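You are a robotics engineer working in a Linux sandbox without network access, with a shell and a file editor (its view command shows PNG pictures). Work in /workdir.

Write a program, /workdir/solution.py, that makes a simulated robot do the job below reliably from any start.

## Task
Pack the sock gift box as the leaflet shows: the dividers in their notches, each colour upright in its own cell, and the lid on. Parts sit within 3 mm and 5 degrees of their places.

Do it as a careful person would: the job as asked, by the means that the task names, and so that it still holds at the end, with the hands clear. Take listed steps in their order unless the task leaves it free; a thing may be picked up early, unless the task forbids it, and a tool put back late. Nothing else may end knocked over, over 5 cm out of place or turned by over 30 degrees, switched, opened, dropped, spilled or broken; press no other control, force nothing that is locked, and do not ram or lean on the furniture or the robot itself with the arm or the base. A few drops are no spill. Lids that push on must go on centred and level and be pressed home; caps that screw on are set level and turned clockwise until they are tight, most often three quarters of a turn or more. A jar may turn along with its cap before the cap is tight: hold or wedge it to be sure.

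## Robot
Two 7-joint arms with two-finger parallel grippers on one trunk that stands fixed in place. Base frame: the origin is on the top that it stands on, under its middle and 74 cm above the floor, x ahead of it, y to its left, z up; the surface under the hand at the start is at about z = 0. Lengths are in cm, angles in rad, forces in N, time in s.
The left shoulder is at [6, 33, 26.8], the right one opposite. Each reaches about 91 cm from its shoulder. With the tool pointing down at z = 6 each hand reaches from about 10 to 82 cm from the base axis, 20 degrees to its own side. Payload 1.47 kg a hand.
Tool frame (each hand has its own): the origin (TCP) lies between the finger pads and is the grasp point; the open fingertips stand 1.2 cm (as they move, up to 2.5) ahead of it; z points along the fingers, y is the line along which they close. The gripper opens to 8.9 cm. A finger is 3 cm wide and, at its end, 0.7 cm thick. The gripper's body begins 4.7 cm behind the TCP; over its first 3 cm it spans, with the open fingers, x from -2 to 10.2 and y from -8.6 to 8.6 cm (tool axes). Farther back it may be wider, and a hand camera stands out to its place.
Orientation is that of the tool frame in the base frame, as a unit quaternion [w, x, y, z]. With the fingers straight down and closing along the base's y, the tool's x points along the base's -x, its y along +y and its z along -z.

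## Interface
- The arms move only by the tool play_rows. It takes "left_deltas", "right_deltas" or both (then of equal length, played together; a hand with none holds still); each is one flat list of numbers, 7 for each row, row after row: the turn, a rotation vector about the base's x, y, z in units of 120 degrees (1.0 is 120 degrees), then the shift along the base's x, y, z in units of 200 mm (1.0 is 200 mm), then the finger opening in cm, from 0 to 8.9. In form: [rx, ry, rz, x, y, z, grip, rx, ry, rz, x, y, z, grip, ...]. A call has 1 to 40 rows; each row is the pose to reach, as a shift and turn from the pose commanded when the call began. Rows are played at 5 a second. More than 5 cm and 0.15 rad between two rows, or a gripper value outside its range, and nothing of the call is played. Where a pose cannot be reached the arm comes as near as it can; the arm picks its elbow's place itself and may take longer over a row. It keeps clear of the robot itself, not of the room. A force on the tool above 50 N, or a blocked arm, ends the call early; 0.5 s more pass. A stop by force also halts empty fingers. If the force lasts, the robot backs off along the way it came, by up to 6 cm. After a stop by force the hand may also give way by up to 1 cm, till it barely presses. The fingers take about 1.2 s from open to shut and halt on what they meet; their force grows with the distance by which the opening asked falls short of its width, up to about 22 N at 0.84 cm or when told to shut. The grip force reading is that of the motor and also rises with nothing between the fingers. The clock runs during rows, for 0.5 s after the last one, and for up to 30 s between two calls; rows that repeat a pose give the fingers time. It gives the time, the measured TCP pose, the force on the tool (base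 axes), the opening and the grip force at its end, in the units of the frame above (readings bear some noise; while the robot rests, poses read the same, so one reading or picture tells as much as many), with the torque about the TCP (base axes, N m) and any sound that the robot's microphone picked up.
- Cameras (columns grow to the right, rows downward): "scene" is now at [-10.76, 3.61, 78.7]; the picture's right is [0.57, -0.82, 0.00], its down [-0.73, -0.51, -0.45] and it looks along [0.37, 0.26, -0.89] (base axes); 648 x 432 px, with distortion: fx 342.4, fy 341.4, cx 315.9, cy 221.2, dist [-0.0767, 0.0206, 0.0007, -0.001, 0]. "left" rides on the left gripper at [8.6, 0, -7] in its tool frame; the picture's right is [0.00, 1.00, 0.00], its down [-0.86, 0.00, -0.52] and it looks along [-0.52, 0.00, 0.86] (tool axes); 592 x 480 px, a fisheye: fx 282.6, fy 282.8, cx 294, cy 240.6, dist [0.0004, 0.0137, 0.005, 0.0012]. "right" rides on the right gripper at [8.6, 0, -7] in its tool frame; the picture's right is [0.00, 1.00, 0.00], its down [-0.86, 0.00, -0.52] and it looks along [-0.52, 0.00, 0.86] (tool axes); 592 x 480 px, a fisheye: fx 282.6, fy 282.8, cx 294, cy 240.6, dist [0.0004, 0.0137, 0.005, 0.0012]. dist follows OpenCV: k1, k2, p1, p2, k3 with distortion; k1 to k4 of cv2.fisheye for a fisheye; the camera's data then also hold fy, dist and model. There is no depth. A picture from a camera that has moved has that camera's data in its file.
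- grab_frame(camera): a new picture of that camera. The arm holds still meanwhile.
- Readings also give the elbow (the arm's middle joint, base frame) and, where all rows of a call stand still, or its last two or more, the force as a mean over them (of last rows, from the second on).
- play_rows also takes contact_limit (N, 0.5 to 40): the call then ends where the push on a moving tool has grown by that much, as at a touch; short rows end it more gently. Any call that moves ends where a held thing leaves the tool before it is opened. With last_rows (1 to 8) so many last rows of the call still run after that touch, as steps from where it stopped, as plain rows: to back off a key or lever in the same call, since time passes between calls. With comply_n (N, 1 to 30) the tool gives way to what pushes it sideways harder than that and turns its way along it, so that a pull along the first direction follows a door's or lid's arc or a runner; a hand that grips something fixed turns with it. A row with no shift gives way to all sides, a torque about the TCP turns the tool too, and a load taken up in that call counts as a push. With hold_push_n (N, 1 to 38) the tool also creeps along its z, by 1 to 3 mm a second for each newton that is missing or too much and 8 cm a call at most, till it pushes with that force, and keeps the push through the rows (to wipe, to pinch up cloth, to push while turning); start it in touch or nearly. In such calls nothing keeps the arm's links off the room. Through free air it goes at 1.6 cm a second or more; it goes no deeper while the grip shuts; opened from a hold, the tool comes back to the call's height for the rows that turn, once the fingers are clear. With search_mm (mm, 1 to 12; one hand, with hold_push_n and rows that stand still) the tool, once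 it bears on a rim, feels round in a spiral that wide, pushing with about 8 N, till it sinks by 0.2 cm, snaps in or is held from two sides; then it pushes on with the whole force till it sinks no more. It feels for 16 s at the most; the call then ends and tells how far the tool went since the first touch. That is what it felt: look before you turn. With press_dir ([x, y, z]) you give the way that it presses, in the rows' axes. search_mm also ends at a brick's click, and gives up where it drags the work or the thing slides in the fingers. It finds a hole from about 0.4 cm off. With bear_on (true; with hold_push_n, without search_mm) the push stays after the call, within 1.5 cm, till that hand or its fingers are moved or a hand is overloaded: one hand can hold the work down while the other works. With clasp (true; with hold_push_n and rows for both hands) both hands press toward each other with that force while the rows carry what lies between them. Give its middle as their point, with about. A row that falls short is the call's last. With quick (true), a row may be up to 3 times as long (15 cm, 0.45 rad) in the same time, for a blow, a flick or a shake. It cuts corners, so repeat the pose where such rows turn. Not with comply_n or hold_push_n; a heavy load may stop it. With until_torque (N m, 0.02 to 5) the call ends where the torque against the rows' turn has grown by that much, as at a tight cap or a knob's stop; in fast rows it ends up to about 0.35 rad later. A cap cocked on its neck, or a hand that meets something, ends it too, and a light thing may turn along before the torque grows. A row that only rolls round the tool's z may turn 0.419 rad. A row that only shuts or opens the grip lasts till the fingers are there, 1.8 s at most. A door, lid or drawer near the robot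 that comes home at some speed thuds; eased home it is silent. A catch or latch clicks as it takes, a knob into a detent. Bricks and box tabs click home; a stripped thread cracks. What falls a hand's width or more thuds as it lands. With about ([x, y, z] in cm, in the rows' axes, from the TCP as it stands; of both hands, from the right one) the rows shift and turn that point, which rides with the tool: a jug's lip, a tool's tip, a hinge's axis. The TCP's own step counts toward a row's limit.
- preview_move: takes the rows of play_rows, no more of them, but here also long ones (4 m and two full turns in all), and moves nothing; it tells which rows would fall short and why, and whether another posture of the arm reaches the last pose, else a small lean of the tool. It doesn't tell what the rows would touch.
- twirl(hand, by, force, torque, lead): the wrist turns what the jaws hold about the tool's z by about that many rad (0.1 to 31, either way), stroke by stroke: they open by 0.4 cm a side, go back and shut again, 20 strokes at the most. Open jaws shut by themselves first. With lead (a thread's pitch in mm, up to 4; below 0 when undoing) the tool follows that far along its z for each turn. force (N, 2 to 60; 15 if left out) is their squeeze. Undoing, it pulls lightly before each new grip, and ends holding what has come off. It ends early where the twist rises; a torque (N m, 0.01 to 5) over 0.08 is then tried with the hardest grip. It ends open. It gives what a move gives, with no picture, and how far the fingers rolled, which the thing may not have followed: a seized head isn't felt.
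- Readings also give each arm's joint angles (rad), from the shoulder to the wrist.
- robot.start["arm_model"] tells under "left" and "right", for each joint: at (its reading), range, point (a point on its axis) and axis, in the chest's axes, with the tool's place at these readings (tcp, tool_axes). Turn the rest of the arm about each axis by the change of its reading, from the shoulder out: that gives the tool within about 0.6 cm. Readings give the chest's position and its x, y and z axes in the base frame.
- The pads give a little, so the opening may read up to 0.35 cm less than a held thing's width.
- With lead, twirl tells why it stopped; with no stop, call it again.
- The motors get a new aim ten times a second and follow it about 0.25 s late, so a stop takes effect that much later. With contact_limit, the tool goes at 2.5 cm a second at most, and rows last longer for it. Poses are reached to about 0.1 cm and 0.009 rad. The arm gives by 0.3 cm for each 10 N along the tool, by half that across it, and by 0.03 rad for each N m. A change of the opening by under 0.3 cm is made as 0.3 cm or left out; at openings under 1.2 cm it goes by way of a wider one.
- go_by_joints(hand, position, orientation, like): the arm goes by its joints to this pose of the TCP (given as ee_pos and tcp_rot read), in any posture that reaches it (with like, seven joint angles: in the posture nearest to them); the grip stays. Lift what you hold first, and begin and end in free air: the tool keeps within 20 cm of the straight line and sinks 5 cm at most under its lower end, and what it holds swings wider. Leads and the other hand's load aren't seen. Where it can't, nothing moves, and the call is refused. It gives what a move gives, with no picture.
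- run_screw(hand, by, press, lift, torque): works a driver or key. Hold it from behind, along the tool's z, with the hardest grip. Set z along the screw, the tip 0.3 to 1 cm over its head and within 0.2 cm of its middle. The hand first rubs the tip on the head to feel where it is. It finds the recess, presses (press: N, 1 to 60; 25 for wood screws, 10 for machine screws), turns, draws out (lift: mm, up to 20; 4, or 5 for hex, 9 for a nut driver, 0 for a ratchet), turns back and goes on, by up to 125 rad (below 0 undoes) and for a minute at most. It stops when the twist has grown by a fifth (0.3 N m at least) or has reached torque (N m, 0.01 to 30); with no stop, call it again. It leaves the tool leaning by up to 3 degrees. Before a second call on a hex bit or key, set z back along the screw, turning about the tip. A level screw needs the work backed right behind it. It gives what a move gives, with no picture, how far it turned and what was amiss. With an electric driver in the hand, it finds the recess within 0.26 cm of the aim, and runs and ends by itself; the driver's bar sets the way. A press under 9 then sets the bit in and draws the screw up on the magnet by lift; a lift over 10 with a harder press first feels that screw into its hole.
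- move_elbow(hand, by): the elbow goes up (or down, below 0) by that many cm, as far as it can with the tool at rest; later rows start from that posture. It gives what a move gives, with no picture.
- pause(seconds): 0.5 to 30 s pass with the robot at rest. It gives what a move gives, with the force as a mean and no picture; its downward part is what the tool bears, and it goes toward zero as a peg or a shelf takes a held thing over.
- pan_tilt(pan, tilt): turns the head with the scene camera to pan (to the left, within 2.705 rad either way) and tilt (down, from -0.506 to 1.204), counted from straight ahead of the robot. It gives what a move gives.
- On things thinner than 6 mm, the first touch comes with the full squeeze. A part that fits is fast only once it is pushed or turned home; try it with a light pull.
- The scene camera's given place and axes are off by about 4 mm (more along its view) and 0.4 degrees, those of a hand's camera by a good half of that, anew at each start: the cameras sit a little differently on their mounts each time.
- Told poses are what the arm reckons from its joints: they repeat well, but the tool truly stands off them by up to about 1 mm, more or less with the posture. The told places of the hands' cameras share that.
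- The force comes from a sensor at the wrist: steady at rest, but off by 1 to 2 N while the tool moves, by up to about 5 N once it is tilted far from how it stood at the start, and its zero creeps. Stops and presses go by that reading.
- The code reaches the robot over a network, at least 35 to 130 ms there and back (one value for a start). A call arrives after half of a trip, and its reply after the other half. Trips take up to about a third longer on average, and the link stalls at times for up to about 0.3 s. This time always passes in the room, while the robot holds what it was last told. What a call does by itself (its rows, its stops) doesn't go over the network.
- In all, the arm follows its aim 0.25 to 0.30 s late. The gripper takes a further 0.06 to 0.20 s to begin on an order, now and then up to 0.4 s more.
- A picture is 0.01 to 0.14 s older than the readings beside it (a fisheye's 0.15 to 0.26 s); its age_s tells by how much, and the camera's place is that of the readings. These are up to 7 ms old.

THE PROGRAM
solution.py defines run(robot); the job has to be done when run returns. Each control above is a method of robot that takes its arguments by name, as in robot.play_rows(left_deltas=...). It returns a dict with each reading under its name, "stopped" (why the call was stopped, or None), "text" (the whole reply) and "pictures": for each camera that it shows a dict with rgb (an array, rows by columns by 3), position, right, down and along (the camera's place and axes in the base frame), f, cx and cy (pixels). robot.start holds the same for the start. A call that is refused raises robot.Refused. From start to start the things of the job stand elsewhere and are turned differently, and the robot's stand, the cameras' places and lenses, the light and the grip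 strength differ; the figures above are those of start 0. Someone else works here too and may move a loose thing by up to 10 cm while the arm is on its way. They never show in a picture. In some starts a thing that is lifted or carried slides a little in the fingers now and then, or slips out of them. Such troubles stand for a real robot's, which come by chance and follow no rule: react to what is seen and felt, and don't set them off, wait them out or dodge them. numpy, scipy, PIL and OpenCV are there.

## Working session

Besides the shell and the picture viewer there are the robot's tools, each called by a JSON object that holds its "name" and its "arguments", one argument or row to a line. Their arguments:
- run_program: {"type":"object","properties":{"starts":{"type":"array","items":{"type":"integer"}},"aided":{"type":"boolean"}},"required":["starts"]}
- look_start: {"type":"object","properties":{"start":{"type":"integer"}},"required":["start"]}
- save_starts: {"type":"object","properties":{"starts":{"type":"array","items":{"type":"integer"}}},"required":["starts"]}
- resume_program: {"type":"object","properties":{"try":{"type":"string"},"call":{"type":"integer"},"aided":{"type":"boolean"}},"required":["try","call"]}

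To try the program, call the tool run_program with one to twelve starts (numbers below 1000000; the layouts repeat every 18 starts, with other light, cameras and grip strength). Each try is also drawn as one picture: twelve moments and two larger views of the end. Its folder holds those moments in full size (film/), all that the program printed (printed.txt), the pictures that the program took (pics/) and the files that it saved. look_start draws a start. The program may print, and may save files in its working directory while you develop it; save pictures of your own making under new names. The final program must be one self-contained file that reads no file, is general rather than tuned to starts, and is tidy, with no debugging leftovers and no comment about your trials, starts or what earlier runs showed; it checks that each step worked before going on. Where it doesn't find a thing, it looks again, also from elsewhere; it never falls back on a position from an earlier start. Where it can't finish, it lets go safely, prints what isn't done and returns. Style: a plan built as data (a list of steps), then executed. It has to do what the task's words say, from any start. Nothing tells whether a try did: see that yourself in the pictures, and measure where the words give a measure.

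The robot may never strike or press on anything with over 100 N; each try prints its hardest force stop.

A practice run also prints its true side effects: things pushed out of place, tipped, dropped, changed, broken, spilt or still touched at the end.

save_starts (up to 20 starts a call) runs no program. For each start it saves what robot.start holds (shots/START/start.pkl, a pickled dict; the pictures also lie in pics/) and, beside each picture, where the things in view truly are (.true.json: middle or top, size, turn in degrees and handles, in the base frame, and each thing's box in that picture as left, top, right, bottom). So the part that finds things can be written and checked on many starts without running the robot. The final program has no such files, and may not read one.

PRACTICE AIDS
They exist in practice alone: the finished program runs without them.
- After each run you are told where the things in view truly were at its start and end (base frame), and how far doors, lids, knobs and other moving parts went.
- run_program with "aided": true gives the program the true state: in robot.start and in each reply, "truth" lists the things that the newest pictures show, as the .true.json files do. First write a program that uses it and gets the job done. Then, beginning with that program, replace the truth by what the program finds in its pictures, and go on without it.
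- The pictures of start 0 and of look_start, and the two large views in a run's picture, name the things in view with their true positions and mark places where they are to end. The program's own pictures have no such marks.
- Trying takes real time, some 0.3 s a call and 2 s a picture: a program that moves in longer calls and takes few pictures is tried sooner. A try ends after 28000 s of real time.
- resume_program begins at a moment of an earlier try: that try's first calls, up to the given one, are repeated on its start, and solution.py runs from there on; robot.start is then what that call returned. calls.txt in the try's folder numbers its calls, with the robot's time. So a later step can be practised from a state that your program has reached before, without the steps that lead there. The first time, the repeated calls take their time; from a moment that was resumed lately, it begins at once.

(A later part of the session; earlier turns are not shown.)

```bash
cd /workdir && cat src/c_parts.py
```

```text
# --------------------------------------------------------------- the parts (cm)
# Each part's frame lies in the middle of its underside, x along its length. The box's y points away from the robot.
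# A shape is (half length, half width, rounding, height); a solid is a pose with a shape.

PITCH, FLOOR, SHOULDER, RIM = 5.8, 0.4, 3.0, 4.4    # cell spacing; heights of the floor, the red wall and the liner
BOX_SHAPE = (12.25, 6.45, 0, RIM)
HALF_TURNS = [flat(0, 0), flat(0, 0, 0, np.pi)]
LEANS = (0, 0.26, -0.26)
SLIDES = [(0, 0, down, 0, tilt, 0) for down in (0, 0.45) for tilt in (0, 0.09, -0.09, 0.2, -0.2)]    # in the tool's frame

COLOURS = ("red", "orange", "yellow", "green", "white", "blue", "pink", "purple")    # back row, then front row, from the left

# Colours relative to the table: middle and spread of View.tone.
TONES = {
    "red": ((0.85, -0.23, -0.45), (0.28, 0.16, 0.9)),
    "orange": ((0.43, 0.5, -0.1), (0.16, 0.22, 0.8)),
    "yellow": ((-0.06, 0.8, 0.0), (0.11, 0.3, 0.8)),
    "green": ((-0.72, 0.22, -0.3), (0.3, 0.25, 1.0)),
    "white": ((-0.21, -0.18, 0.5), (0.1, 0.11, 0.7)),
    "blue": ((-0.52, -0.72, -0.3), (0.25, 0.3, 1.0)),
    "pink": ((0.24, -0.39, 0.25), (0.18, 0.16, 0.8)),
    "purple": ((0.12, -0.84, -0.35), (0.22, 0.28, 1.0)),
    "liner": ((0.03, 0.4, 0.45), (0.14, 0.2, 0.45)),
    "floor": ((0.92, -0.13, -0.15), (0.25, 0.18, 0.8)),
    "ribbon": ((0.02, 0.6, 0.4), (0.11, 0.24, 0.5)),
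    "card": ((-0.16, -0.1, 0.6), (0.1, 0.13, 0.6)),
}

RIM_OUTLINE = np.concatenate(
    [strip([c - 2.3, s * 5.85, RIM], [c + 2.3, s * 5.85, RIM], 0.4) for s in (1, -1) for c in (-8.7, -2.9, 2.9, 8.7)] +
    [strip([s * 11.65, c - 2.3, RIM], [s * 11.65, c + 2.3, RIM], 0.4) for s in (1, -1) for c in (-2.9, 2.9)])


def clearance(points, solids):
    """Distance of each point from the nearest solid, negative inside it."""
    distance = np.full(points.shape[:-1], np.inf)
    for T, (half_u, half_v, rounding, height) in solids:
        u, v, w = np.moveaxis(place(inverse(T), points), -1, 0)
        beside = off_rectangle(u, v, half_u, half_v) - rounding
        distance = np.minimum(distance, off_rectangle(np.maximum(beside + 50, 0), w - height / 2, 50, height / 2))
    return distance


def level_change(T, x):
    return T @ flat(x[0], x[1], 0, x[2])


def arc(radius, z, start, end):
    """Points on a level arc between two angles in degrees."""
    return np.array([(radius * np.cos(a), radius * np.sin(a), z) for a in np.radians(np.linspace(start, end, 7))])


def in_sight(view, points, solids):
    """Which of the points those solids do not hide."""
    rays = points + np.geomspace(0.01, 0.8, 24)[:, None, None] * (view.position() - points)
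    return clearance(rays, solids).min(0) > 0.1


class Box:
    """The box, measured by its liner's rim and by the dividers among its `contents`."""

    def __init__(self):
        self.pose, self.contents = None, []

    def solid(self):
        return self.pose, BOX_SHAPE

    def walls(self):
        return ([(self.pose @ flat(0, s * 6.05), (12.25, 0.4, 0, RIM)) for s in (1, -1)] +
                [(self.pose @ flat(s * 11.85, 0), (0.4, 6.45, 0, RIM)) for s in (1, -1)])

    def holds(self, T):
        return clearance(raised(T, 1)[None, :3, 3], [self.solid()])[0] < 0

    def refine(self, view, guess, covers=()):
        """Its pose near the guess, or None. `covers` are solids that may hide some of it."""
        tops = [place(part.seat, part.top) for part in self.contents if isinstance(part, Divider)]
        rolls = [(guess @ part.seat, part.shape) for part in self.contents if isinstance(part, Roll)]
        outline = np.concatenate([RIM_OUTLINE, *tops])
        outline = outline[in_sight(view, place(guess, outline[:, 0]), rolls + list(covers))]
        rim = Evidence(view, view.rgb[..., 1], lambda x: (place(level_change(guess, x), outline) + x[3] * Z, view.camera()))
        x = fit([rim], [1, 1, 0.1, 0.03])
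        hits, across = rim.hits(x), crosswise(outline)
        if hits.sum() < max(50, 0.4 * rim.inside.sum()) or min(hits[across].sum(), hits[~across].sum()) < 10:
            return None
        return level_change(guess, x)

    def find(self, view, covers=()):
        def pattern(u, v):
            d = off_rectangle(u, v, 11.65, 5.85)
            return share(np.abs(d) < 0.4) - share(np.abs(d - 1.6) < 0.4), 0.3 * (share(d < -1) - share(np.abs(d - 2.5) < 0.5))

        gold = view.like("liner") * view.rgb[..., 1]
        layers = thin_lines(view, gold, RIM, 0.4), view.from_above(view.like("floor"), RIM, 0.4)
        guess, score = search(layers, [[1]], pattern, 16.5, 0.4, np.radians(np.arange(-180, 0, 2.5)))
        return self.refine(view, guess, covers) if score > 0.2 else None

    def see(self, view, covers=()):
        """Its pose in that view, even if it has been moved, or None."""
        found = None if self.pose is None else self.refine(view, self.pose, covers)
        return self.find(view, covers) if found is None else found


class Part:
    """Something to pack. `seat` is its place in the box, `pose` where it is, if that is known, else `near` may tell about where.

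    Each kind gives its shape, its `width` between the fingers, the openings to take it and to `release` it,
    the height of its underside over the seat for the last look (`approach`), the `turns` that leave it the same,
    the `pushes` (N) that seat it and the `nudges` to try where it does not go in. Its `grips` for the way to its seat,
    and its `spare_grips` for other ways, are (cost, tool pose in its own frame)."""

    turns, spare_grips = HALF_TURNS, ()

    def __init__(self, name, seat):
        self.name, self.seat, self.pose, self.near = name, seat, None, None

    def lose(self, near):
        self.pose, self.near = None, near[:3, 3]

    def fallen(self, T):
        """Whether in that pose it has to be set up again before it can go to its seat."""
        return False

    def entry(self, grip):
        """The poses over its seat through which it goes in."""
        return [flat(0, 0, RIM + 0.4 - self.seat[2, 3])]

    def at_grip(self, view, guess):
        """Its pose between the open fingers, or None if it is not there."""
        return guess

    def seated(self, views, seat):
        """Its pose near its seat, or None."""
        return self.refine(views[0], seat)

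    def facing(self, poses, eye):
        """The poses mirrored so that the eye lies on the positive side of each axis."""
        signs = np.sign(np.einsum("nij,ni->nj", poses[:, :3, :3], eye - poses[:, :3, 3]) + 1e-9)
        return poses * np.column_stack([signs, np.ones(len(poses))])[:, None]

    def seek(self, views, site, others):
        """Its pose, however it may lie, from several views of a site, or None. It cannot be where the solids `others` are.

        Seen `facing`, the points `inside` show its colour and the points `outside` do not; both count from its middle."""
        fields = [cv2.GaussianBlur(self.showing(view), (0, 0), 0.8) for view in views]
        room = np.array([level_grid(z, 0.25, site[:2], (20, 20)) for z in np.arange(0.2, 13, 0.4)])
        shown = np.min([view.at(field, room) for view, field in zip(views, fields)], 0)
        points = room[shown > 0.4]
        points = points[clearance(points, others) > 0.3]
        if len(points) < 30:
            return None

        def score(poses):
            contrast = 0
            for view, field in zip(views, fields):
                faced = self.facing(poses, view.position())
                inside, outside = (view.at(field, place_all(faced, p)).mean(1) for p in (self.inside, self.outside))
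                contrast = contrast + (inside - outside) / len(views)
            core = place_all(poses, self.core)
            return contrast - (clearance(core, others) < 0.1).mean(1) - np.maximum(0, -core[..., 2].min(1))

        chance, count = np.random.default_rng(0), 12000
        first, second = points[chance.integers(len(points), size=(2, count))]
        dx, dy, dz = (second - first).T
        angles = np.column_stack([np.arctan2(dy, dx), -np.arctan2(dz, np.hypot(dx, dy)) * chance.random(count),
                                  chance.uniform(-np.pi, np.pi, count)])
        poses = np.tile(np.eye(4), (count, 1, 1))
        poses[:, :3, :3] = Rotation.from_euler("ZYX", angles).as_matrix()
        poses[:, :3, 3] = first - np.einsum("nij,nj->ni", poses[:, :3, :3], chance.choice(self.inside, count))
        middle, contrast = evolve(score, poses)
        note("    seek %.2f" % contrast, len(points))
        return self.settled(views, middle) if contrast > 0.3 else None

    def in_hand(self, views, guess, tool):
        """Its pose between the fingers, where it may have slid since it was taken, or None."""
        found, support = align(self.edges, views, guess, tool, [0.5, 0.03, 0.5, 0, 0.1, 0.005], SLIDES)
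        note("    support %.2f" % support)
        return found if support > 0.4 else None


class Divider(Part):
    HEIGHT, RACK_FLOOR = 3.8, 1.2
    width, opening, release, approach, pushes = 0.3, 2.2, 2.0, 4.8, (4, 7)
    nudges = [(0, 0), (0.1, 0.1), (-0.1, -0.1), (0.1, -0.1), (-0.1, 0.1)]

    def __init__(self, name, seat, length):
        super().__init__(name, seat)
        self.length, self.shape = length, (length / 2, 0.15, 0, self.HEIGHT)
        self.top = np.concatenate([strip([c - 2.4, 0, self.HEIGHT], [c + 2.4, 0, self.HEIGHT], 0.3, 0.25)
                                   for c in np.arange(3 - length / 2, length / 2 - 2, PITCH)])
        # A short one is held off its middle, where it crosses the long one.
        offsets = {0: 0.2, -2: 0, 2: 0.5, -4: 0.5, 4: 0.8} if length > 3 * PITCH else {2.9: 0, 3.7: 0.3, -2.9: 1, -3.7: 1.2}
        self.grips = [(cost, tool_down(offset, 0, 4.2, 0, lean)) for offset, cost in offsets.items() for lean in LEANS]
        # One that lies flat is taken by its edges.
        self.spare_grips = [(abs(offset) / 4, pose((offset, 0, 1.9), (roll, 0, 0)) @ tool_down(0, 0, 2.2))
                            for offset in (0, 2, -2, 4, -4) for roll in (np.pi / 2, -np.pi / 2)]
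        half, along = length / 2, np.linspace(0.3 - length / 2, length / 2 - 0.3, 12)
        self.core = lattice(along[::3], [0], (-1.5, 1.5))
        self.inside = np.vstack([lattice(along, [0], [1.9]), lattice(along, [0.15], (-1.6, 0, 1.6))])
        self.outside = np.vstack([lattice(along, [-0.45], [2.2]), lattice(along, [0.45], [-2.2]),
                                  lattice((half + 0.4, -half - 0.4), [0], (-1.4, 0, 1.4, 1.9))])

    def fallen(self, T):
        return tilt_of(T) > 0.8

    def entry(self, grip):
        """The end farther from the grip goes in first, aslant, and leans on the red wall, which leaves the other end room."""
        side = -1 if grip[0, 3] > 0 else 1
        corner = flat(side * self.length / 2, 0)
        return [corner @ pose((side * x, 0, z), (0, side * tilt, 0)) @ inverse(corner) for x, z, tilt in (
            (-0.27, 4.4, 0.14), (-0.27, 1.6, 0.14), (0.26, 1.6, 0.14), (0.45, 2.2, 0), (0.35, 2.2, 0))]

    def showing(self, view):
        return view.like("card")

    def settled(self, views, middle):
        """Its pose from that of its middle. If it lies flat, its slots tell which edge is the top."""
        def slots(T):
            points = lattice((-PITCH, 0, PITCH), [0], (2.6, 3, 3.4)) if self.length > 3 * PITCH else lattice([0], [0], (0.4, 0.8, 1.2))
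            return min(np.mean([view.at(view.rgb[..., 2], place(T, points + x * X)) for view in views]) for x in np.arange(-0.4, 0.5, 0.1))

        both = [backed(middle @ pose(turn=(roll, 0, 0)), self.HEIGHT / 2) for roll in (0, np.pi)]
        upper = min(both, key=tilt_of)
        return min(both, key=slots) if self.fallen(upper) else upper

    def edges(self, view, T):
        """The top edge without the long one's notches, and the edges that bound it in this view."""
        eye, h, half = place(inverse(T), view.position()), self.HEIGHT, self.length / 2
        side = 0.15 * np.sign(eye[1])
        outline = [self.top]
        if abs(eye[1]) > 3:
            outline.append(edge([-half, side, 0], [half, side, 0], -Z, 0.25))
        for s in (1, -1):
            y, z = (-side, 0) if s * eye[0] > half else (side, h)
            outline.append(edge([s * half, -0.08, z], [s * half, 0.08, z], s * X, 0.019))
            if abs(eye[1]) > 3:
                outline.append(edge([s * half, y, 0.2], [s * half, y, h - 0.3], s * X, 0.25))
        return np.concatenate(outline), 2 * (view.rgb[..., 2] / 2) ** 1.75

    def refine(self, view, guess):
        """Its pose near the guess, at that height and tilt, or None."""
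        def top(view, T):
            outline, field = self.edges(view, T)
            return outline[(outline[:, 0, 2] == self.HEIGHT) | (np.abs(outline[:, 0, 1]) < 0.1)], view.rgb[..., 1]

        starts = lattice((0, 0.9, -0.9), *[[0]] * 4, (0, 0.06, -0.06))
        found, support = align(top, [view], guess, guess, [1, 0.5, 0, 0, 0, 0.05], starts)
        return found if support > 0.55 else None

    def seated(self, views, seat):
        """The notches hide its ends, so only its top is measured."""
        found, support = align(lambda view, T: (self.top, view.rgb[..., 2]), views, seat, seat, [0, 0.1, 0.3, 0, 0.05, 0.01], SLIDES[:3])
        note("    support %.2f" % support)
        return found if support > 0.4 else None

    def find(self, view, free):
        """A divider of this length that stands in the rack."""
        def pattern(u, v):
            on, beside = np.exp(-(v / 0.3) ** 2), np.abs(np.abs(v) - 1.2) < 0.25
            along, beyond = np.abs(u) < self.length / 2, np.abs(np.abs(u) - self.length / 2 - 1.7) < 1.3
            return [share(on * along) - 0.7 * share(beside & along) - 0.9 * share(on * beyond)]

        lines = thin_lines(view, view.like("card") * view.rgb[..., 1], self.RACK_FLOOR + self.HEIGHT, 0.33)
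        guess, score = search([lines], free, pattern, self.length / 2 + 3.2, 0.33, np.radians(np.arange(-180, 0, 50 / self.length)))
        return self.refine(view, raised(guess, self.RACK_FLOOR)) if score > 0.35 else None


class Roll(Part):
    """A sock roll, named by its colour. It is measured by the spiral on its top."""

    RADIUS, HEIGHT = 2.4, 6.2
    TOP = np.array([p for p in level_grid(HEIGHT, 0.16, (0, 0), (2, 2)).reshape(-1, 3) if np.hypot(p[0], p[1]) < 1.75])
    SPIRAL = np.exp(1j * (2 * np.pi * np.hypot(TOP[:, 0], TOP[:, 1]) / 0.59 - np.arctan2(TOP[:, 1], TOP[:, 0])))
    shape, width, opening, release, approach, pushes = (0, 0, RADIUS, HEIGHT), 4.8, 7.2, 5.7, 7.0, (5,)
    nudges = [(0, 0), (0.3, 0), (-0.3, 0), (0, 0.3), (0, -0.3)]
    turns = [flat(0, 0, 0, angle) for angle in np.radians(np.arange(0, 360, 15))]
    grips = [(0, tool_down(0, 0, 6.5, 0, lean)) for lean in LEANS]
    spare_grips = [(cost, tool_down(-0.7 * np.sin(lean), 0, z, 0, lean))
                   for z, cost in ((5, 0), (6.7, 1)) for lean in (0, 0.4, -0.4, 0.8, -0.8)]
    core = lattice([0], [0], (-2, 0, 2))
    inside = np.vstack([arc(1.9, 3.1, 0, 360), arc(0.9, 3.1, 0, 360), *(arc(2.3, z, -70, 70) for z in (2.4, 1.3, -1.5, -2.5))])
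    outside = np.vstack([arc(2.8, 3.3, 90, 270), arc(2.8, -3.3, -90, 90), lattice([0], (2.8, -2.8), (-2.5, -1.5, 1.5, 2.5))])

    def fallen(self, T):
        return tilt_of(T) > 0.1 or T[2, 3] > 1

    def showing(self, view):
        return view.like(self.name)

    def facing(self, poses, eye):
        """Also spun round its axis, so that x points towards the eye."""
        poses = super().facing(poses, eye)
        x, y, _ = np.einsum("nij,ni->jn", poses[:, :3, :3], eye - poses[:, :3, 3])
        return poses @ changed(np.eye(4), np.eye(4), np.outer(np.arctan2(y, x), [0, 0, 0, 0, 0, 1]))

    def settled(self, views, middle):
        """Its pose from that of its middle, with its y level."""
        axis = middle[:3, 2] * np.sign(middle[2, 2])
        turned = flat(*middle[:3, 3], np.arctan2(axis[1], axis[0])) @ pose(turn=(0, np.arccos(min(axis[2], 1)), 0))
        found = backed(turned, self.HEIGHT / 2)
        return flat(*middle[:2, 3]) if tilt_of(found) < 0.3 and middle[2, 3] < 4.2 else found

    def spiral_match(self, view, poses):
        seen = view.at(view.relief, place_all(poses, self.TOP))
        seen -= seen.mean(1, keepdims=True)
        return np.abs(seen @ self.SPIRAL) / np.sqrt(len(self.SPIRAL) / 2 * (seen ** 2 + 1e-5).sum(1))

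    def refine(self, view, guess):
        """Its pose near the guess, at that height and tilt, or None."""
        found, score = sweep(lambda poses: self.spiral_match(view, poses), guess, guess,
                             (2.4, 2.4, 0, 0, 0, 0), (0.12, 0.12, 1, 1, 1, 1))
        tone = np.median(view.at(view.tone, place(found, self.TOP)), 0)
        colour = min(COLOURS, key=lambda name: np.linalg.norm((tone - TONES[name][0])[:2]))
        note("    spiral", round(score, 2), colour, tone)
        return found if score > 0.5 and colour == self.name else None

    def find(self, view, free):
        """Where its colour shows as a disc."""
        def pattern(u, v):
            return [share(np.hypot(u, v) < 2.1) - share(np.abs(np.hypot(u, v) - 3.3) < 0.5)]

        guess, score = search([view.from_above(view.like(self.name), self.HEIGHT, 0.25)], free, pattern, 4, 0.25, [0])
        if score < 0.3:
            return None
        return self.refine(view, guess) if view.on_hand else guess

    def at_grip(self, view, guess):
        self.sample = view, self.refine(view, guess)
        return self.sample[1]

    def in_hand(self, views, guess, tool):
        """Matches its top and its paper band with the picture from before it was taken."""
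        before, stood = self.sample
        eye = place(inverse(stood), before.position())
        side = np.array([(self.RADIUS * np.cos(a), self.RADIUS * np.sin(a), z) for z in np.arange(1.2, 4.7, 0.12)
                         for a in np.arctan2(eye[1], eye[0]) + np.linspace(-0.6, 0.6, 5)])

        def looks(view, poses):
            return view.at(view.relief, place_all(poses, self.TOP))[..., None], view.at(view.tone, place_all(poses, side))[..., :2]

        sight = pose(place(guess, self.HEIGHT * Z))
        across = unit(np.cross(tool[:3, 1], sight[:3, 3] - views[0].position()))
        sight[:3, :3] = np.column_stack([across, tool[:3, 1], np.cross(across, tool[:3, 1])])
        reference = looks(before, stood[None])
        found, score = sweep(lambda poses: sum(map(likeness, looks(views[0], poses), reference)) / 2, guess, sight,
                             (1.2, 0, 1.05, 0, 0.24, 0), (0.1, 1, 0.15, 1, 0.03, 1))
        note("    match", round(score, 2))
        return found if score > 0.55 else None


class Lid(Part):
    """The clear lid. It is measured by its ribbon and held by its bow."""

    TOP = 4.4
    shape, width, opening, release, approach, pushes = (12.2, 6.4, 0, TOP), 4.0, 7.0, 6.5, 4.4, (4, 10)
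    nudges = [(0, 0), (0.2, 0), (-0.2, 0), (0, 0.2), (0, -0.2)]
    grips = [(0, tool_down(0, 0, 6.9, np.pi / 2))]
    core = lattice((-10, 10), (-5, 5), [0])
    inside = np.vstack([lattice((-11.6, -9, -6, -3.5, 3.5, 6, 9, 11.6), (-0.3, 0.3), [0]), lattice((-0.3, 0.3), (-5.8, -3.5, 3.5, 5.8), [0])])
    outside = np.vstack([lattice((-11.6, -8, -4, 4, 8, 11.6), (-1, 1), [0]), lattice((-1, 1), (-5.8, -4, 4, 5.8), [0])])

    def showing(self, view):
        return view.like("ribbon")

    def settled(self, views, middle):
        """Its pose from that of its ribbon's crossing."""
        guess = backed(min((middle @ pose(turn=(roll, 0, 0)) for roll in (0, np.pi)), key=tilt_of), self.TOP)
        found, support = align(self.edges, views, guess, guess, [0.5, 0.5, 0.5, 0.1, 0.1, 0.1])
        return found if support > 0.45 else None

    def edges(self, view, T):
        z = self.TOP
        outline = [piece for s in (1, -1) for piece in (
            strip([s * 3.2, 0, z], [s * 11.8, 0, z], 1.2), edge([s * 12.25, -0.45, z], [s * 12.25, 0.45, z], s * X, 0.08),
            strip([0, s * 2.8, z], [0, s * 6.1, z], 1.2, 0.2), edge([-0.45, s * 6.45, z], [0.45, s * 6.45, z], s * Y, 0.08))]
        return np.concatenate(outline), view.rgb[..., 1] - view.rgb[..., 2]

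    def refine(self, view, guess):
        """Its pose near the guess, at that height and tilt, or None."""
        found, support = align(self.edges, [view], guess, guess, [1, 1, 0.03, 0, 0, 0.1], lattice(*[(0, 0.9, -0.9)] * 2, *[[0]] * 4))
        return found if support > 0.45 else None

    def find(self, view, free):
        def pattern(u, v):
            d = np.minimum(off_rectangle(u, v, 12, 0), off_rectangle(u, v, 0, 6.2))
            away = np.hypot(u, v) > 3.5
            return [0.8 * share(d < 0.55) + 0.2 * share(np.hypot(u, v) < 1.8) - share(away & (np.abs(d - 1.5) < 0.4))]

        gold = view.from_above(view.like("ribbon"), self.TOP, 0.4)
        guess, score = search([gold], free, pattern, 14.5, 0.4, np.radians(np.arange(-180, 0, 3)))
        return self.refine(view, guess) if score > 0.3 else None
```

```bash
cd /workdir && cat src/d_arm.py src/z_dev.py dev/drop.py dev/mk.sh
```

```text
# ------------------------------------------------------------------ the arms


class Trouble(Exception):
    """Something did not go as planned; the step looks afresh and tries again."""


class Arm:
    """One arm. It moves in polar coordinates round its own base, so that the wrist never has to wind past its stop.

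    `reach` is the range of the wrist's distance from the base, `twist` the middle of the range of the hand's
    heading, counted from the direction in which the arm points."""

    def __init__(self, robot, name, reach, twist, rest):
        self.robot, self.name, self.reach, self.twist = robot, name, reach, twist
        self.base = np.add(robot.start["arm_model"][name]["point"][0], robot.start["chest position"])[:2]
        self.rest = self.from_polar([*rest, twist, 0, 0])
        self.eye = Eye()
        self.read(robot.start)
        self.aim, self.opening, self.rest_joints = self.tool, WIDE, None
        self.holding, self.held_width = None, 0

    def read(self, reply):
        w, x, y, z = reply[self.name + "_tcp_rot"]
        self.tool = pose(reply[self.name + "_ee_pos"], Rotation.from_quat([x, y, z, w]).as_rotvec())
        self.width, self.joints = reply[self.name + "_grip_width"], reply[self.name + "_joint angles"]

    def polar(self, tool):
        """Distance, direction, height, heading from that direction, and lean about two axes."""
        dx, dy = tool[:2, 3] - self.base
        direction = np.arctan2(dy, dx)
        turn = tool @ inverse(tool_down(0, 0, 0))
        heading = np.arctan2(turn[1, 0] - turn[0, 1], turn[0, 0] + turn[1, 1])
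        lean = turn_of(flat(0, 0, 0, -heading) @ turn)[:2]
        return np.array([np.hypot(dx, dy), direction, tool[2, 3], self.twist + wrap(heading - direction - self.twist), *lean])

    def from_polar(self, p):
        x, y = self.base + p[0] * np.array([np.cos(p[1]), np.sin(p[1])])
        return flat(x, y, p[2], p[1] + p[3]) @ pose(turn=(p[4], p[5], 0)) @ tool_down(0, 0, 0)

    def above(self, point, height, twist):
        """The pose over a point, or as near to it as the arm reaches with ease."""
        distance, direction = self.polar(tool_down(*point))[:2]
        distance = np.clip(distance, self.reach[0] + 7, self.reach[1] - 7)
        return self.from_polar([distance, direction, height, self.twist + twist, 0, 0])

    def strain(self, tool):
        """How awkward a pose is for the arm: 0 if easy, infinite if out of reach."""
        distance = np.linalg.norm(place(tool, -WRIST * Z)[:2] - self.base)
        spare = min(distance - self.reach[0], self.reach[1] - distance)
        wound = abs(self.polar(tool)[3] - self.twist)
        if spare < 0 or wound > 2.9:
            return np.inf
        return max(0, 1 - spare / 3) + max(0, wound - 2.2)

    def path(self, targets, step, turn):
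        """Poses from the present aim through the targets, at most `step` cm and `turn` rad apart."""
        poses, a = [], self.polar(self.aim)
        for b in map(self.polar, targets):
            d = b - a
            length = np.linalg.norm([d[0], d[1] * max(a[0], b[0]), d[2]])
            angle = np.hypot(d[1] + d[3], np.hypot(d[4], d[5])) + abs(d[1] + d[3]) * np.hypot(d[4], d[5]) / 4
            count = int(np.ceil(max(length / step, angle / turn, 1)))
            poses += [self.from_polar(a + d * k / count) for k in range(1, count + 1)]
            a = b
        return poses

    def rows(self, poses):
        values = [[*turn_of(T @ inverse(self.aim)) / np.radians(120), *(T[:3, 3] - self.aim[:3, 3]) / 20, self.opening]
                  for T in poses]
        return {self.name + "_deltas": np.ravel(values).tolist()}

    def reaches(self, *targets):
        """Whether the robot itself reckons that it can pass through these poses."""
        reply = self.robot.preview_move(**self.rows(self.path(targets, 25, 0.9)))
        return "fall short" not in reply["text"]

    def move(self, *targets, step=3.5, touch=None):
        """Moves through the targets and comes to rest; with `touch` (N) only until it meets something.
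        Tells whether it arrived."""
        poses = self.path(targets, step, 0.12)
        poses += poses[-1:] * 2
        while poses:
            count = 40 if all(apart(T, self.aim)[1] < 2.8 for T in poses[:40]) else 23
            batch, poses = poses[:count], poses[count:]
            reply = self.robot.play_rows(**self.rows(batch), **({"contact_limit": touch} if touch else {}))
            self.read(reply)
            if self.holding and ("left the tool" in (reply["stopped"] or "") or self.width < self.held_width / 2):
                lost, self.holding, self.aim = self.holding, None, self.tool
                lost.lose(self.tool)
                note("SLIP", lost.name, self.name, self.tool[:3, 3])
                raise Trouble(f"the {lost.name} slipped from the fingers")
            if reply["stopped"] or any("out of reach" in key for key in reply):
                row = min(batch, key=lambda T: apart(T, self.tool)[0])
                on_line = touch and apart(row, self.tool)[0] < 0.5
                self.aim = raised(row, self.tool[2, 3] - row[2, 3]) if on_line else self.tool
                return False
            self.aim = batch[-1]
        if len(targets) > 1:
            self.aim = between(self.aim, self.tool, 0.25)
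        return True

    def over(self, target, height):
        """The way to a pose: up to that height, across, and down."""
        return [raised(T, max(0, height - T[2, 3])) for T in (self.aim, target)] + [target]

    def travel(self, target, height=CLEAR):
        if not self.move(*self.over(target, height)):
            raise Trouble(f"the {self.name} arm was stopped on its way")

    def set_opening(self, opening):
        self.opening, self.holding = opening, None
        self.move(self.aim)

    def grip(self, part, width):
        self.set_opening(0)
        found = self.width
        if abs(found - width) > 0.2:
            self.let_go(found + 1.5)
            raise Trouble(f"the grip on the {part.name} was {found} cm wide")
        self.holding, self.held_width = part, found

    def let_go(self, opening):
        """Eases the grip first, since a light thing can follow one finger through the first stroke."""
        self.set_opening(min(self.width + 0.4, WIDE))
        self.set_opening(min(opening, WIDE))

    def rise(self, height):
        if self.aim[2, 3] < height:
            self.move(raised(self.aim, height - self.aim[2, 3]), step=1.5)

    def take_posture(self, target, joints):
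        x, y, z, w = Rotation.from_matrix(target[:3, :3]).as_quat()
        self.read(self.robot.go_by_joints(hand=self.name, position=target[:3, 3].tolist(),
                                          orientation=[float(v) for v in (w, x, y, z)], like=joints))
        self.aim = target if apart(target, self.tool)[0] < 0.3 else self.tool

    def rests(self):
        return apart(self.aim, self.rest)[0] < 1

    def go_to_rest(self):
        """Out of the way. The elbow drifts as the arm works, so it also takes its first posture again."""
        if not self.rests():
            self.travel(self.rest)
        if np.abs(np.subtract(self.joints, self.rest_joints)).max() > 0.3:
            self.take_posture(self.rest, self.rest_joints)

    def look(self):
        picture = self.robot.grab_frame(camera=self.name)["pictures"][self.name]
        return View(picture, self.eye, [place(self.tool, piece) for piece in finger_pieces(self.width)])


# ---- development only
import pickle as _pickle, time as _time
class _Note:
    r = None; lines = []; seeks = []; hook = None; limit = 900
    def __call__(s, *a):
        if s.r is not None: s.lines.append(' '.join([str(len(s.r._log) - 1)] + [str(x).replace('array', '').replace('np.float64', '') for x in a]))
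    def eyes(s, p): _pickle.dump({c: (e.mount, e.table) for c, e in dict(left=p.left.eye, right=p.right.eye, scene=p.eye).items()}, open('eyes.pkl', 'wb'))
    def backdrop(s, p): cv2.imwrite('backdrop.png', np.uint8(np.clip(p.backdrop * 20 + 128, 0, 255))[::-1, ::-1])
    def preview(s, arm, a, b): s('  preview fails', arm.name, arm.polar(a), arm.polar(b), s.r._log[-1][2]['text'][22:150])
    def truth(s, part, P):
        c = place(P, [0, 0, dict(Divider=1.9, Roll=3.1, Lid=3.2)[type(part).__name__]])
        L = [t for l in s.r._log[-3:] if isinstance(l[2], dict) for t in l[2].get('truth', []) if part.name in t['name']]
        if not L: return ''
        t = min(L[::-1], key=lambda t: np.linalg.norm(c - t['centre']))
        return f"err {c - t['centre']} tilt {t['tilt']} vs {np.degrees(tilt_of(P)):.1f}"
    def in_hand(s, part, arm, P, G):
        D = inverse(arm.tool) @ P @ inverse(G); a = np.degrees(turn_of(D)[1])
        s('  SLID' if abs(a) > 1.5 or abs(D[2, 3]) > .25 else '  in hand', D[:3, 3], '%.1f' % a, s.truth(part, P))
    def check(s, part, seat, P):
        s('  check', None if P is None else ((inverse(seat) @ P)[:3, 3], s.truth(part, P)))
    def seek(s, p, part, views, site):
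        T = [(t['centre'], t['yaw'], t['tilt']) for t in s.r.truth if part.name in t['name'] and np.linalg.norm(np.subtract(t['centre'], site)[:2]) < 25]
        P = part.pose
        s('  SEEK', part.name, site, None if P is None else (place(P, [0, 0, dict(Divider=1.9, Roll=3.1, Lid=3.2)[type(part).__name__]]), round(np.degrees(tilt_of(P)))), 'truth', T)
        s.seeks.append(dict(i=len(s.r._log) - 1, name=part.name, site=site, others=p.others(part), box=p.box.pose)); _pickle.dump(s.seeks, open('seeks.pkl', 'wb'))
note = _Note()
class _Logged:
    def __init__(s, robot):
        s._r, s.start, s.Refused, s._log = robot, robot.start, robot.Refused, []
        s.truth = {}
        if 'arm_model' not in s.start:
            s.start = dict(robot.pause(seconds=0.5), arm_model={h: dict(point=[[6, y, -26.8]]) for h, y in (('left', 33), ('right', -33))})
        s._note('start', {}, s.start)
    def _note(s, name, kw, rep):
        s._log.append((name, kw, {k: ({c: {a: b for a, b in p.items() if a != 'rgb'} for c, p in v.items()} if k == 'pictures' else v) for k, v in rep.items()}))
        if rep.get('truth'): s.truth = rep['truth']
    def __getattr__(s, name):
        def call(**kw):
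            if len(s._log) > note.limit: raise SystemError('too many calls')
            try:
                rep = (note.hook and note.hook(s._r, name, kw)) or getattr(s._r, name)(**kw)
            except s.Refused as e:
                s._log.append((name, kw, str(e))); raise
            s._note(name, kw, rep)
            return rep
        return call
_run = run
def run(robot):
    np.set_printoptions(precision=2, suppress=True, linewidth=200)
    note.r = r = _Logged(robot); note.lines = []; note.seeks = []
    try:
        _run(r)
    finally:
        _pickle.dump(r._log, open('log.pkl', 'wb')); open('notes.txt', 'w').write('\n'.join(note.lines) + '\n')
        print('cpu %.0f' % _time.process_time())


# ---- development only: emulated drops
class _Dropper:
    """plan: {part index: (phase, share)}; phase 0 = lift, 1 = carry, 2 = lowering"""
    def __init__(s, plan): s.plan, s.n, s.last = dict(plan), 0, None
    def __call__(s, r, name, kw):
        if name != 'play_rows': return None
        p = note.packer
        for arm in p.arms:
            key = arm.name + '_deltas'
            if key in kw and arm.holding:
                i = p.parts.index(arm.holding)
                if s.last is not p.way: s.last, s.n = p.way, -1
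                s.n += 1
                if i in s.plan and s.n >= s.plan[i][0]:
                    rows = np.reshape(kw[key], (-1, 7)).copy()
                    k = int(s.plan.pop(i)[1] * (len(rows) - 1))
                    rows = rows[:k + 3]; rows[k:, 6] = min(arm.width + 2.5, 8.9)
                    r.play_rows(**{key: rows.ravel().tolist()})
                    r.pause(seconds=1)
                    rep = r.play_rows(**{key: [0, 0, 0, 0, 0, 0, 0] * 2})
                    note('DROP', arm.holding.name, s.n, k, rep[arm.name + '_ee_pos'])
                    return rep
# build with emulated drops: sh dev/mk.sh "{4:(1,.5)}"
sh build.sh; cat dev/drop.py >> solution.py; echo "note.hook = _Dropper($1); note.limit = ${2:-1500}" >> solution.py
```

```bash
cd /workdir && sed -n 1,420p src/e_pack.py
```

```text
# ------------------------------------------------------------------- packing

GROUND = level_grid(0, 1)
LOOKOUTS = [tool_down(24, 54, 21), tool_down(24, 56, 21, np.pi / 2), tool_down(34, 50, 21), tool_down(30, 25, 21)]
SITES = [np.array([28, y, 0]) for y in (30, 52, 5, -20)]    # from over these, the hands see the whole work area
EXCHANGE = flat(29.5, 19.5, 17, 1.15)                       # where the right hand holds a divider's end; x runs along the divider


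class Way:
    """How a part is to be moved: by which arm, with which grip, and where to (`spot`, or else its seat), turned how.

    Once the part is taken, `source` is the tool's pose at that moment and `held` the part's pose in the tool's frame."""

    def __init__(self, cost, arm, grip, turn, spot):
        self.cost, self.arm, self.grip, self.turn, self.spot = cost, arm, grip, turn, spot
        self.source, self.held, self.troubles = None, None, 0


class Packer:
    def __init__(self, robot, parts):
        self.robot, self.parts, self.box, self.eye, self.way = robot, parts, Box(), Eye(), None
        self.left = Arm(robot, "left", (13, 49), np.radians(-25), (30, np.radians(80), 22))
        self.right = Arm(robot, "right", (24, 69), -np.pi, (32, np.radians(-15), 28))
        self.arms = self.left, self.right
        self.backdrop, self.failed_grips = np.full(GROUND.shape[:2], np.inf), []
        self.fixtures = [(flat(*arm.base), (0, 0, 6, 40)) for arm in self.arms] + [(flat(0, 0), (0, 0, 4, 80))]

    # Getting ready

    def get_ready(self):
        """Brings both arms into their working postures, clear of the scene camera's sight."""
        for arm in self.arms:
            arm.rise(33)
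        self.right.take_posture(self.right.rest, [-0.26, -0.3, 0, 2.2, 0, 1.3, 0])
        self.left.take_posture(tool_down(12, 68, 33), [-1.4, -0.3, 0, 2.2, 0, 1.3, 1.7])
        self.left.take_posture(self.left.rest, [0.2, -0.4, -1.3, 2.15, 2.7, -1.15, 0.1])    # wrist turned over, to reach close in
        for arm in self.arms:
            arm.rest_joints = arm.joints
        self.robot.pan_tilt(pan=0.4, tilt=1.1)

    def find_box(self):
        self.survey()
        for lookout in reversed(LOOKOUTS):
            if self.box.pose is not None:
                return
            self.left.travel(lookout)
            self.box.pose = self.box.find(self.left.look())
        raise Trouble("the box was not found")

    def calibrate(self, arm):
        """Looks at the box from four sides, and finds the seat of the camera that makes the pictures agree."""
        self.make_way(arm)
        views = []
        for height, twist in (22, 0), (13, -1.4), (13, 0), (13, 1.4):
            arm.travel(arm.above(self.box.pose[:3, 3], height, twist), 13)
            views.append(arm.look())
            self.see_box(views[-1])
        rims = [Evidence(view, view.rgb[..., 1],
                         lambda x, view=view: (place(level_change(self.box.pose, x), RIM_OUTLINE), view.camera(x[3:])))
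                for view in views]
        x = fit(rims, [1, 1, 0.1, 0.3, 0.3, 0.3, 0.005, 0.005, 0.005], (10, 7, 4, 2, 2))
        note("calibrated", arm.name, x * 10, [(int(e.hits(x).sum()), int(e.inside.sum())) for e in rims])
        if any(rim.hits(x).sum() < 0.6 * rim.inside.sum() for rim in rims):
            raise Trouble(f"the {arm.name} camera's pictures of the box do not agree")
        arm.eye.mount, self.box.pose = x[3:], level_change(self.box.pose, x)
        note.eyes(self)

    def make_way(self, working=None):
        for arm in self.arms:
            if arm is not working:
                arm.go_to_rest()

    # Looking

    def loose(self):
        return [part for part in self.parts if part not in self.box.contents]

    def others(self, part):
        """The solids of all else that is known, the box apart."""
        return (self.fixtures + [(self.box.pose @ other.seat, other.shape) for other in self.box.contents] +
                [(other.pose, other.shape) for other in self.loose() if other is not part and other.pose is not None])

    def find_standing(self, part, view):
        """The part's pose if it stands as it should outside the box, or None."""
        alike = [(other.pose, other.shape) for other in self.loose()
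                 if other is not part and other.pose is not None and not isinstance(other, Roll)]
        return part.find(view, (clearance(GROUND, self.fixtures + [self.box.solid()] + alike) > 0.5) & (self.backdrop > 0))

    def see_box(self, view):
        covers = [(arm.tool @ self.way.held, Roll.shape) for arm in self.arms if isinstance(arm.holding, Roll)]
        found = self.box.see(view, covers)
        if found is None:
            self.survey()
            raise Trouble("the box is not in sight")
        if apart(found, self.box.pose)[0] > 1.5: note("BOX MOVED", self.box.pose[:2, 3], found[:2, 3])
        self.box.pose = found

    def survey(self):
        """Notes roughly where the box, the lid and the loose rolls are now."""
        self.make_way()
        view = View(self.robot.grab_frame(camera="scene")["pictures"]["scene"], self.eye)
        box = self.box.see(view)
        if box is not None and (self.box.pose is None or apart(box, self.box.pose)[0] > 1.5):
            if self.box.pose is not None: note("BOX MOVED (scene)", self.box.pose[:2, 3], box[:2, 3])
            self.box.pose = box
        for part in reversed(self.loose()) if self.box.pose is not None else ():
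            found = None if isinstance(part, Divider) else self.find_standing(part, view)
            if found is not None and (part.pose is None or apart(found, part.pose)[0] > 2):
                if part.pose is not None: note("MOVED (scene)", part.name, part.pose[:2, 3], found[:2, 3])
                part.pose = found
        return view

    def map_backdrop(self):
        """Notes how far each place is from the big things that stand beyond the work, such as the leaflet and cartons."""
        view = self.survey()
        tone = view.at(cv2.GaussianBlur(view.tone, (0, 0), 1.5), GROUND)
        covered = ((np.abs(tone[..., :2]).max(-1) > 0.07) | (tone[..., 2] > 0.2)) & (GROUND[..., 0] > 42)
        covered &= in_sight(view, GROUND.reshape(-1, 3), self.others(None)).reshape(covered.shape)
        covered = cv2.morphologyEx(np.uint8(covered), cv2.MORPH_OPEN, np.ones((5, 9)))
        self.backdrop = cv2.distanceTransform(1 - covered, cv2.DIST_L2, 3) - cv2.distanceTransform(covered, cv2.DIST_L2, 3)
        note.backdrop(self)

    def look_over(self, part, view):
        """Looks for the part where it should stand. Dividers look alike, so all loose ones are told apart afresh."""
        kin = [other for other in self.loose() if isinstance(part, Divider) and isinstance(other, Divider) and other is not part]
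        for other in kin:
            other.pose = None if other.pose is None else other.refine(view, other.pose)
        for other in [part] + kin:
            if other.pose is None:
                other.pose = self.find_standing(other, view)

    def face(self, site, heading, height=21):
        """A picture of a site, taken in about that heading by whichever hand gets there easily, or None."""
        options = [(self.cost(arm, tool, 0, self.fixtures) + back / 5 + abs(turn) + 0.5 * arm.rests(), arm, tool)
                   for arm in self.arms for turn in (0, 0.5, -0.5) for back in (0, 7, 14)
                   for tool in [flat(*site[:2], 0, heading + turn) @ tool_down(-back, 0, height)]]
        for cost, arm, tool in sorted(options, key=lambda option: option[0]):
            if cost < 6:
                self.make_way(arm)
                arm.opening = 0
                if arm.reaches(*arm.over(tool, height)):
                    arm.travel(tool, height)
                    return arm.look()
        return None

    def seek(self, part, site):
        """Looks round a site from three sides for the part, however it may lie."""
        views = []
        for heading in 0, -2.1, 2.1:
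            view = self.face(site, heading)
            if view is not None:
                views.append(view)
                self.look_over(part, view)
            if part.pose is not None:
                break
        if part.pose is None and len(views) > 1:
            part.pose = part.seek(views, site, self.others(part))
        note.seek(self, part, views, site)

    def locate(self, part):
        """Finds the part: where it was lost, else where such parts stand, else anywhere."""
        if part.pose is None and part.near is not None:
            self.seek(part, part.near)
        elif part.pose is not None and not isinstance(part, Divider) and not self.box.holds(part.pose):
            self.survey()
        if part.pose is None and not isinstance(part, Divider):
            self.survey()
        for lookout in LOOKOUTS:
            if part.pose is None:
                self.make_way(self.left)
                self.left.travel(lookout)
                self.look_over(part, self.left.look())
        for site in SITES:
            if part.pose is None:
                self.seek(part, site)
        part.near = None
        if part.pose is None:
            raise Trouble(f"the {part.name} was not found")

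    def post_watcher(self, part):
        """The right hand's camera watches a divider from the side, since the left one sees it only edge on."""
        x, y = (self.box.pose @ part.seat)[:2, 3]
        post = tool_down(x + 7, y - 21.5, 16, np.pi)
        if isinstance(part, Divider) and apart(post, self.right.aim)[0] > 2:
            self.right.opening = 0
            self.right.move(*self.right.over(post, CLEAR))

    def views_of_seat(self, arm, part):
        """Pictures of the part's seat, the first by that arm, all brought to agree on where the box is."""
        views = [arm.look()]
        self.see_box(views[0])
        if isinstance(part, Divider):
            self.post_watcher(part)
            views.append(self.right.look())
            box = self.box.refine(views[1], self.box.pose)
            if box is not None:
                views[1].told = self.box.pose @ inverse(box) @ views[1].told
        return views

    def sits(self, part):
        """Whether a part that was let go over its seat sits there."""
        seat = self.box.pose @ part.seat
        if part.near is None or np.linalg.norm(part.near[:2] - seat[:2, 3]) > 5:
            return False
        arm = min(self.arms, key=lambda arm: apart(arm.aim, seat)[0])
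        if np.linalg.norm((arm.aim - seat)[:2, 3]) > 8:
            arm = self.left
            self.make_way(arm)
            arm.travel(arm.above(seat[:3, 3], 16, 0), 19)
        views = self.views_of_seat(arm, part)
        seat = self.box.pose @ part.seat
        part.pose = part.seated(views, seat)
        note.check(part, seat, part.pose)
        return part.pose is not None and apart(part.pose, seat)[0] < 0.22 and apart(part.pose, seat)[1] < 0.06

    # Choosing a way

    def arms_for(self, part):
        return self.arms if isinstance(part, Roll) else [self.left]

    def solids(self, part):
        """What the hand has to keep clear of while it moves that part."""
        table = flat(0, 0, -10.5), (200, 200, 0, 10)
        return self.others(part) + [table] + ([self.box.solid()] if isinstance(part, Roll) else self.box.walls())

    def cost(self, arm, tool, opening, solids):
        """How awkward and tight a pose is, and whether it has led to trouble before."""
        strain = arm.strain(tool)
        if strain == np.inf:
            return strain
        body = place(tool, HAND_BODY)
        gap, room = clearance(place(tool, np.vstack(finger_pieces(opening))), solids).min(), clearance(body, solids).min()
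        if min(gap, room) < 0:
            return np.inf
        cells = np.int32(np.round(body[:, :2] - GROUND[0, 0, :2]))
        backdrop = self.backdrop[tuple(np.clip(cells, 0, np.subtract(self.backdrop.shape, 1)).T)].min()
        failures = sum(apart(tool, T)[0] < 3 for T in self.failed_grips if turned_alike(tool, T))
        return strain + 3 * max(0, 0.8 - gap) + 0.3 * max(0, 3 - room) + max(0, 4 - backdrop) ** 2 / 4 + 3 * failures

    def goal(self, part, way):
        return (self.box.pose @ part.seat if way.spot is None else way.spot) @ way.turn

    def opening_for(self, part, start):
        if isinstance(part, Divider) and part.fallen(start):
            return part.HEIGHT + 1.2
        return part.release if self.box.holds(start) and not part.fallen(start) else part.opening

    def ways(self, part, arm, start, spot):
        """All ways for that arm from a start to a spot, or else to the seat."""
        solids, goal = self.solids(part), self.box.pose @ part.seat if spot is None else spot

        def holds(T, grip, opening):
            tools = [(T @ turn @ grip, turn) for turn in part.turns]
            costs = [self.cost(arm, tool, opening, solids) for tool, _ in tools]
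            return [(cost + 2 * (np.pi - tilt_of(tool)), arm.polar(tool)[3], turn)
                    for cost, (tool, turn) in zip(costs, tools) if cost < np.inf]

        for cost, grip in part.grips if spot is None else part.spare_grips:
            picks, puts = holds(start, grip, self.opening_for(part, start)), holds(goal, grip, part.release)
            for (cost_1, twist_1, turn_1), (cost_2, twist_2, turn_2) in itertools.product(picks, puts):
                yield Way(cost + cost_1 + cost_2 + 0.1 * abs(twist_1 - twist_2), arm, turn_1 @ grip, turn_2 @ turn_1.T, spot)

    def best_way(self, part, start, spot=None):
        """The easiest way that the robot itself reckons it can go, or None."""
        ways = sorted((way for arm in self.arms_for(part) for way in self.ways(part, arm, start, spot)), key=lambda way: way.cost)
        while ways:
            best, arm = ways[0], ways[0].arm
            pick, put = start @ best.grip, self.goal(part, best) @ best.grip
            if not arm.reaches(*arm.over(pick, CLEAR)):
                ways = [way for way in ways if way.arm is not arm or not turned_alike(way.grip, best.grip)]
            elif not arm.reaches(*arm.over(pick, CLEAR), raised(pick, 8), raised(put, 8), put):
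                ways = [way for way in ways if way.arm is not arm or not turned_alike(way.turn @ way.grip, best.turn @ best.grip)]
            else:
                note(part.name, arm.name, "cost %.1f" % best.cost, "relay" if spot is not None else "")
                return best
        return None

    def free_spots(self, part):
        """Places on the table with room for a roll, the roomiest and nearest to the box first."""
        places = level_grid(1, 1, (27, 18), (16, 34)).reshape(-1, 3)
        room = clearance(places, self.others(part) + [self.box.solid()])
        merit = np.minimum(room, 6) - 0.05 * np.linalg.norm(places - (self.box.pose @ flat(20, 0))[:3, 3], axis=1)
        for _ in range(10):
            best = np.where(room > 3.3, merit, -np.inf).argmax()
            if room[best] > 3.3:
                yield flat(*places[best, :2])
            room[np.linalg.norm(places - places[best], axis=1) < 5] = 0

    def choose(self, part):
        """A way to the seat. Failing that, a roll goes by a free spot, and a fallen divider is lifted to be stood up."""
        way = None if part.fallen(part.pose) else self.best_way(part, part.pose)
        if isinstance(part, Divider) and part.fallen(part.pose):
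            way = self.best_way(part, part.pose, raised(part.pose, 8))
        for spot in self.free_spots(part) if isinstance(part, Roll) and (way is None or way.cost > 5) else ():
            onward = self.best_way(part, spot)
            relay = onward and self.best_way(part, part.pose, spot)
            if relay:
                way = relay if way is None or relay.cost + onward.cost + 1 < way.cost else way
                break
        if way is None:
            part.lose(part.pose)
            raise Trouble(f"no arm reaches the {part.name} and its place")
        return way

    # Moving a part

    def pick(self, part, way):
        """Takes the part and lifts it."""
        arm, stands = way.arm, part.pose
        part.lose(stands)
        arm.opening = self.opening_for(part, stands)
        lookout = raised(backed(stands @ way.grip, 2.5), 3.5)
        arm.travel(lookout, max(13, lookout[2, 3]))
        if not part.fallen(stands):
            self.post_watcher(part)
            seen = part.refine(arm.look(), stands)
            if seen is None or apart(seen, stands)[0] > 3:
                raise Trouble(f"the {part.name} is not where it was")
            stands = min((seen @ turn for turn in part.turns), key=lambda T: apart(T, stands)[1])
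        tool, by_edges = stands @ way.grip, isinstance(part, Divider) and part.fallen(stands)
        self.failed_grips.append(tool)
        arm.move(raised(backed(tool, 2.5), 2.5))
        if arm.move(backed(tool, 2.5), step=0.5, touch=5):
            arm.move(backed(tool, -0.7 * by_edges), step=0.25 if by_edges else 0.5, touch=2 if by_edges else 5)
        if arm.aim[2, 3] > tool[2, 3] + 0.4:
            raise Trouble(f"the fingers met something on the way to the {part.name}")
        if by_edges:
            arm.move(raised(arm.aim, 0.15))
        elif way.spot is None:
            seen = part.at_grip(arm.look(), stands)
            if seen is None or apart(seen, stands)[0] > 0.25: note("  at grip", None if seen is None else (inverse(stands) @ seen)[:3, 3])
            if seen is None or apart(seen, stands)[0] > 0.6:
                raise Trouble(f"the {part.name} is not between the fingers")
            stands = seen
        arm.grip(part, part.HEIGHT if by_edges else part.width)
        self.failed_grips.pop()
        held = inverse(arm.aim) @ stands
        way.source, way.held, self.way = arm.aim, pose((0, -(held @ way.grip)[1, 3], 0)) @ held, way
        if not arm.move(raised(arm.aim, 1.5), raised(arm.aim, 7.8), step=1):
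            raise Trouble(f"the {part.name} could not be lifted")

    def hover(self, part, way):
        """Brings the part over its seat. Gives its pose in the tool's frame, seen together with the box."""
        arm, held, found = way.arm, way.held, None
        for _ in range(4):
            end = self.goal(part, way) @ inverse(held)
            far = np.linalg.norm((end - arm.aim)[:2, 3]) > 2
            arm.travel(raised(end, part.approach), end[2, 3] + 7.4 if far else 0)
            found = part.in_hand(self.views_of_seat(arm, part), arm.tool @ way.held, arm.tool)
            if found is None: note("  IN HAND: none")
            else: note.in_hand(part, arm, found, way.held)
            held = held if found is None else inverse(arm.tool) @ found
            shift, turn = apart(self.goal(part, way) @ inverse(held), end)
            if shift < 0.5 and turn < 0.03:
                break
        if found is None and way.troubles:
            raise Trouble(f"the {part.name} cannot be made out in the hand")
        return held

    def lower(self, part, way, held, nudge):
        """Lowers the part along its entry and pushes it home. Tells whether it got there."""
        arm, poses = way.arm, part.entry(way.grip)
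        entry = [self.goal(part, way) @ flat(*nudge) @ T @ inverse(held) for T in poses]
        end = raised(entry[-1], -poses[-1][2, 3])
        if not arm.move(entry[0], step=0.6, touch=5):
            note("  STOPPED early", arm.tool[2, 3] - end[2, 3])
            return False
        for T in entry[1:]:
            if not any(arm.move(T, step=0.18, touch=push) for push in part.pushes):
                note("  STOPPED in entry", arm.tool[:3, 3] - T[:3, 3], arm.tool[2, 3] - end[2, 3])
                return False
        for push in part.pushes:
            arm.move(raised(end, -0.6), step=0.18, touch=push)
            if arm.tool[2, 3] - end[2, 3] > 0.2: note("  STOPPED %.2f" % (arm.tool[2, 3] - end[2, 3]), nudge, push)
        return arm.tool[2, 3] - end[2, 3] < 0.3

    def draw_box_clear(self, part, arm):
        """Slides the box by a seated divider, if it stands so near an arm's base that hands and lid have little room."""
        shifts = level_grid(0, 0.5, (0, 0), (2.5, 2.5)).reshape(-1, 3)
        outline = place(self.box.pose, lattice(np.linspace(-12.25, 12.25, 11), (-6.45, -3, 0, 3, 6.45), [1])) + shifts[:, None]
        loose = [(other.pose, other.shape) for other in self.loose() if other is not part and other.pose is not None]
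        merit = (np.minimum(clearance(outline, self.fixtures).min(1), 4.5) - 0.6 * np.linalg.norm(shifts, axis=1) +
                 3 * np.minimum(clearance(outline, loose).min(1), 2))
        shift = pose(shifts[merit.argmax()])
        if shift[:3, 3].any():
            note("  DRAW", shift[:2, 3])
            arm.move(shift @ arm.aim, step=0.2, touch=5)
            self.box.pose = shift @ self.box.pose

    def put_in(self, part, way):
        for nudge in part.nudges:
            if self.lower(part, way, self.hover(part, way), nudge):
                if isinstance(part, Divider):
                    self.draw_box_clear(part, way.arm)
                part.lose(self.goal(part, way))
                way.arm.let_go(part.release)
                way.arm.rise(way.arm.aim[2, 3] + 7)
                return
            way.troubles += 1
        raise Trouble(f"the {part.name} does not go in")

    @staticmethod
    def set_down(arm, tool):
        """Lowers what the hand holds at that pose of the tool until it bears, and lets it go."""
        arm.travel(raised(tool, 7.8), tool[2, 3] + 7.8)
        if arm.move(raised(tool, 2.5), step=0.6, touch=4):
            arm.move(raised(tool, -1), step=0.2, touch=4)
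        arm.let_go(arm.width + 1.5)
        arm.rise(arm.aim[2, 3] + 9)

    def relay(self, part, way):
        self.set_down(way.arm, self.goal(part, way) @ inverse(way.held))
        part.pose = way.spot

    @staticmethod
    def pass_on(part, giver, taker, tool):
        """The taker comes along its fingers to that pose and takes the divider by its faces."""
        taker.opening = 3.5
```

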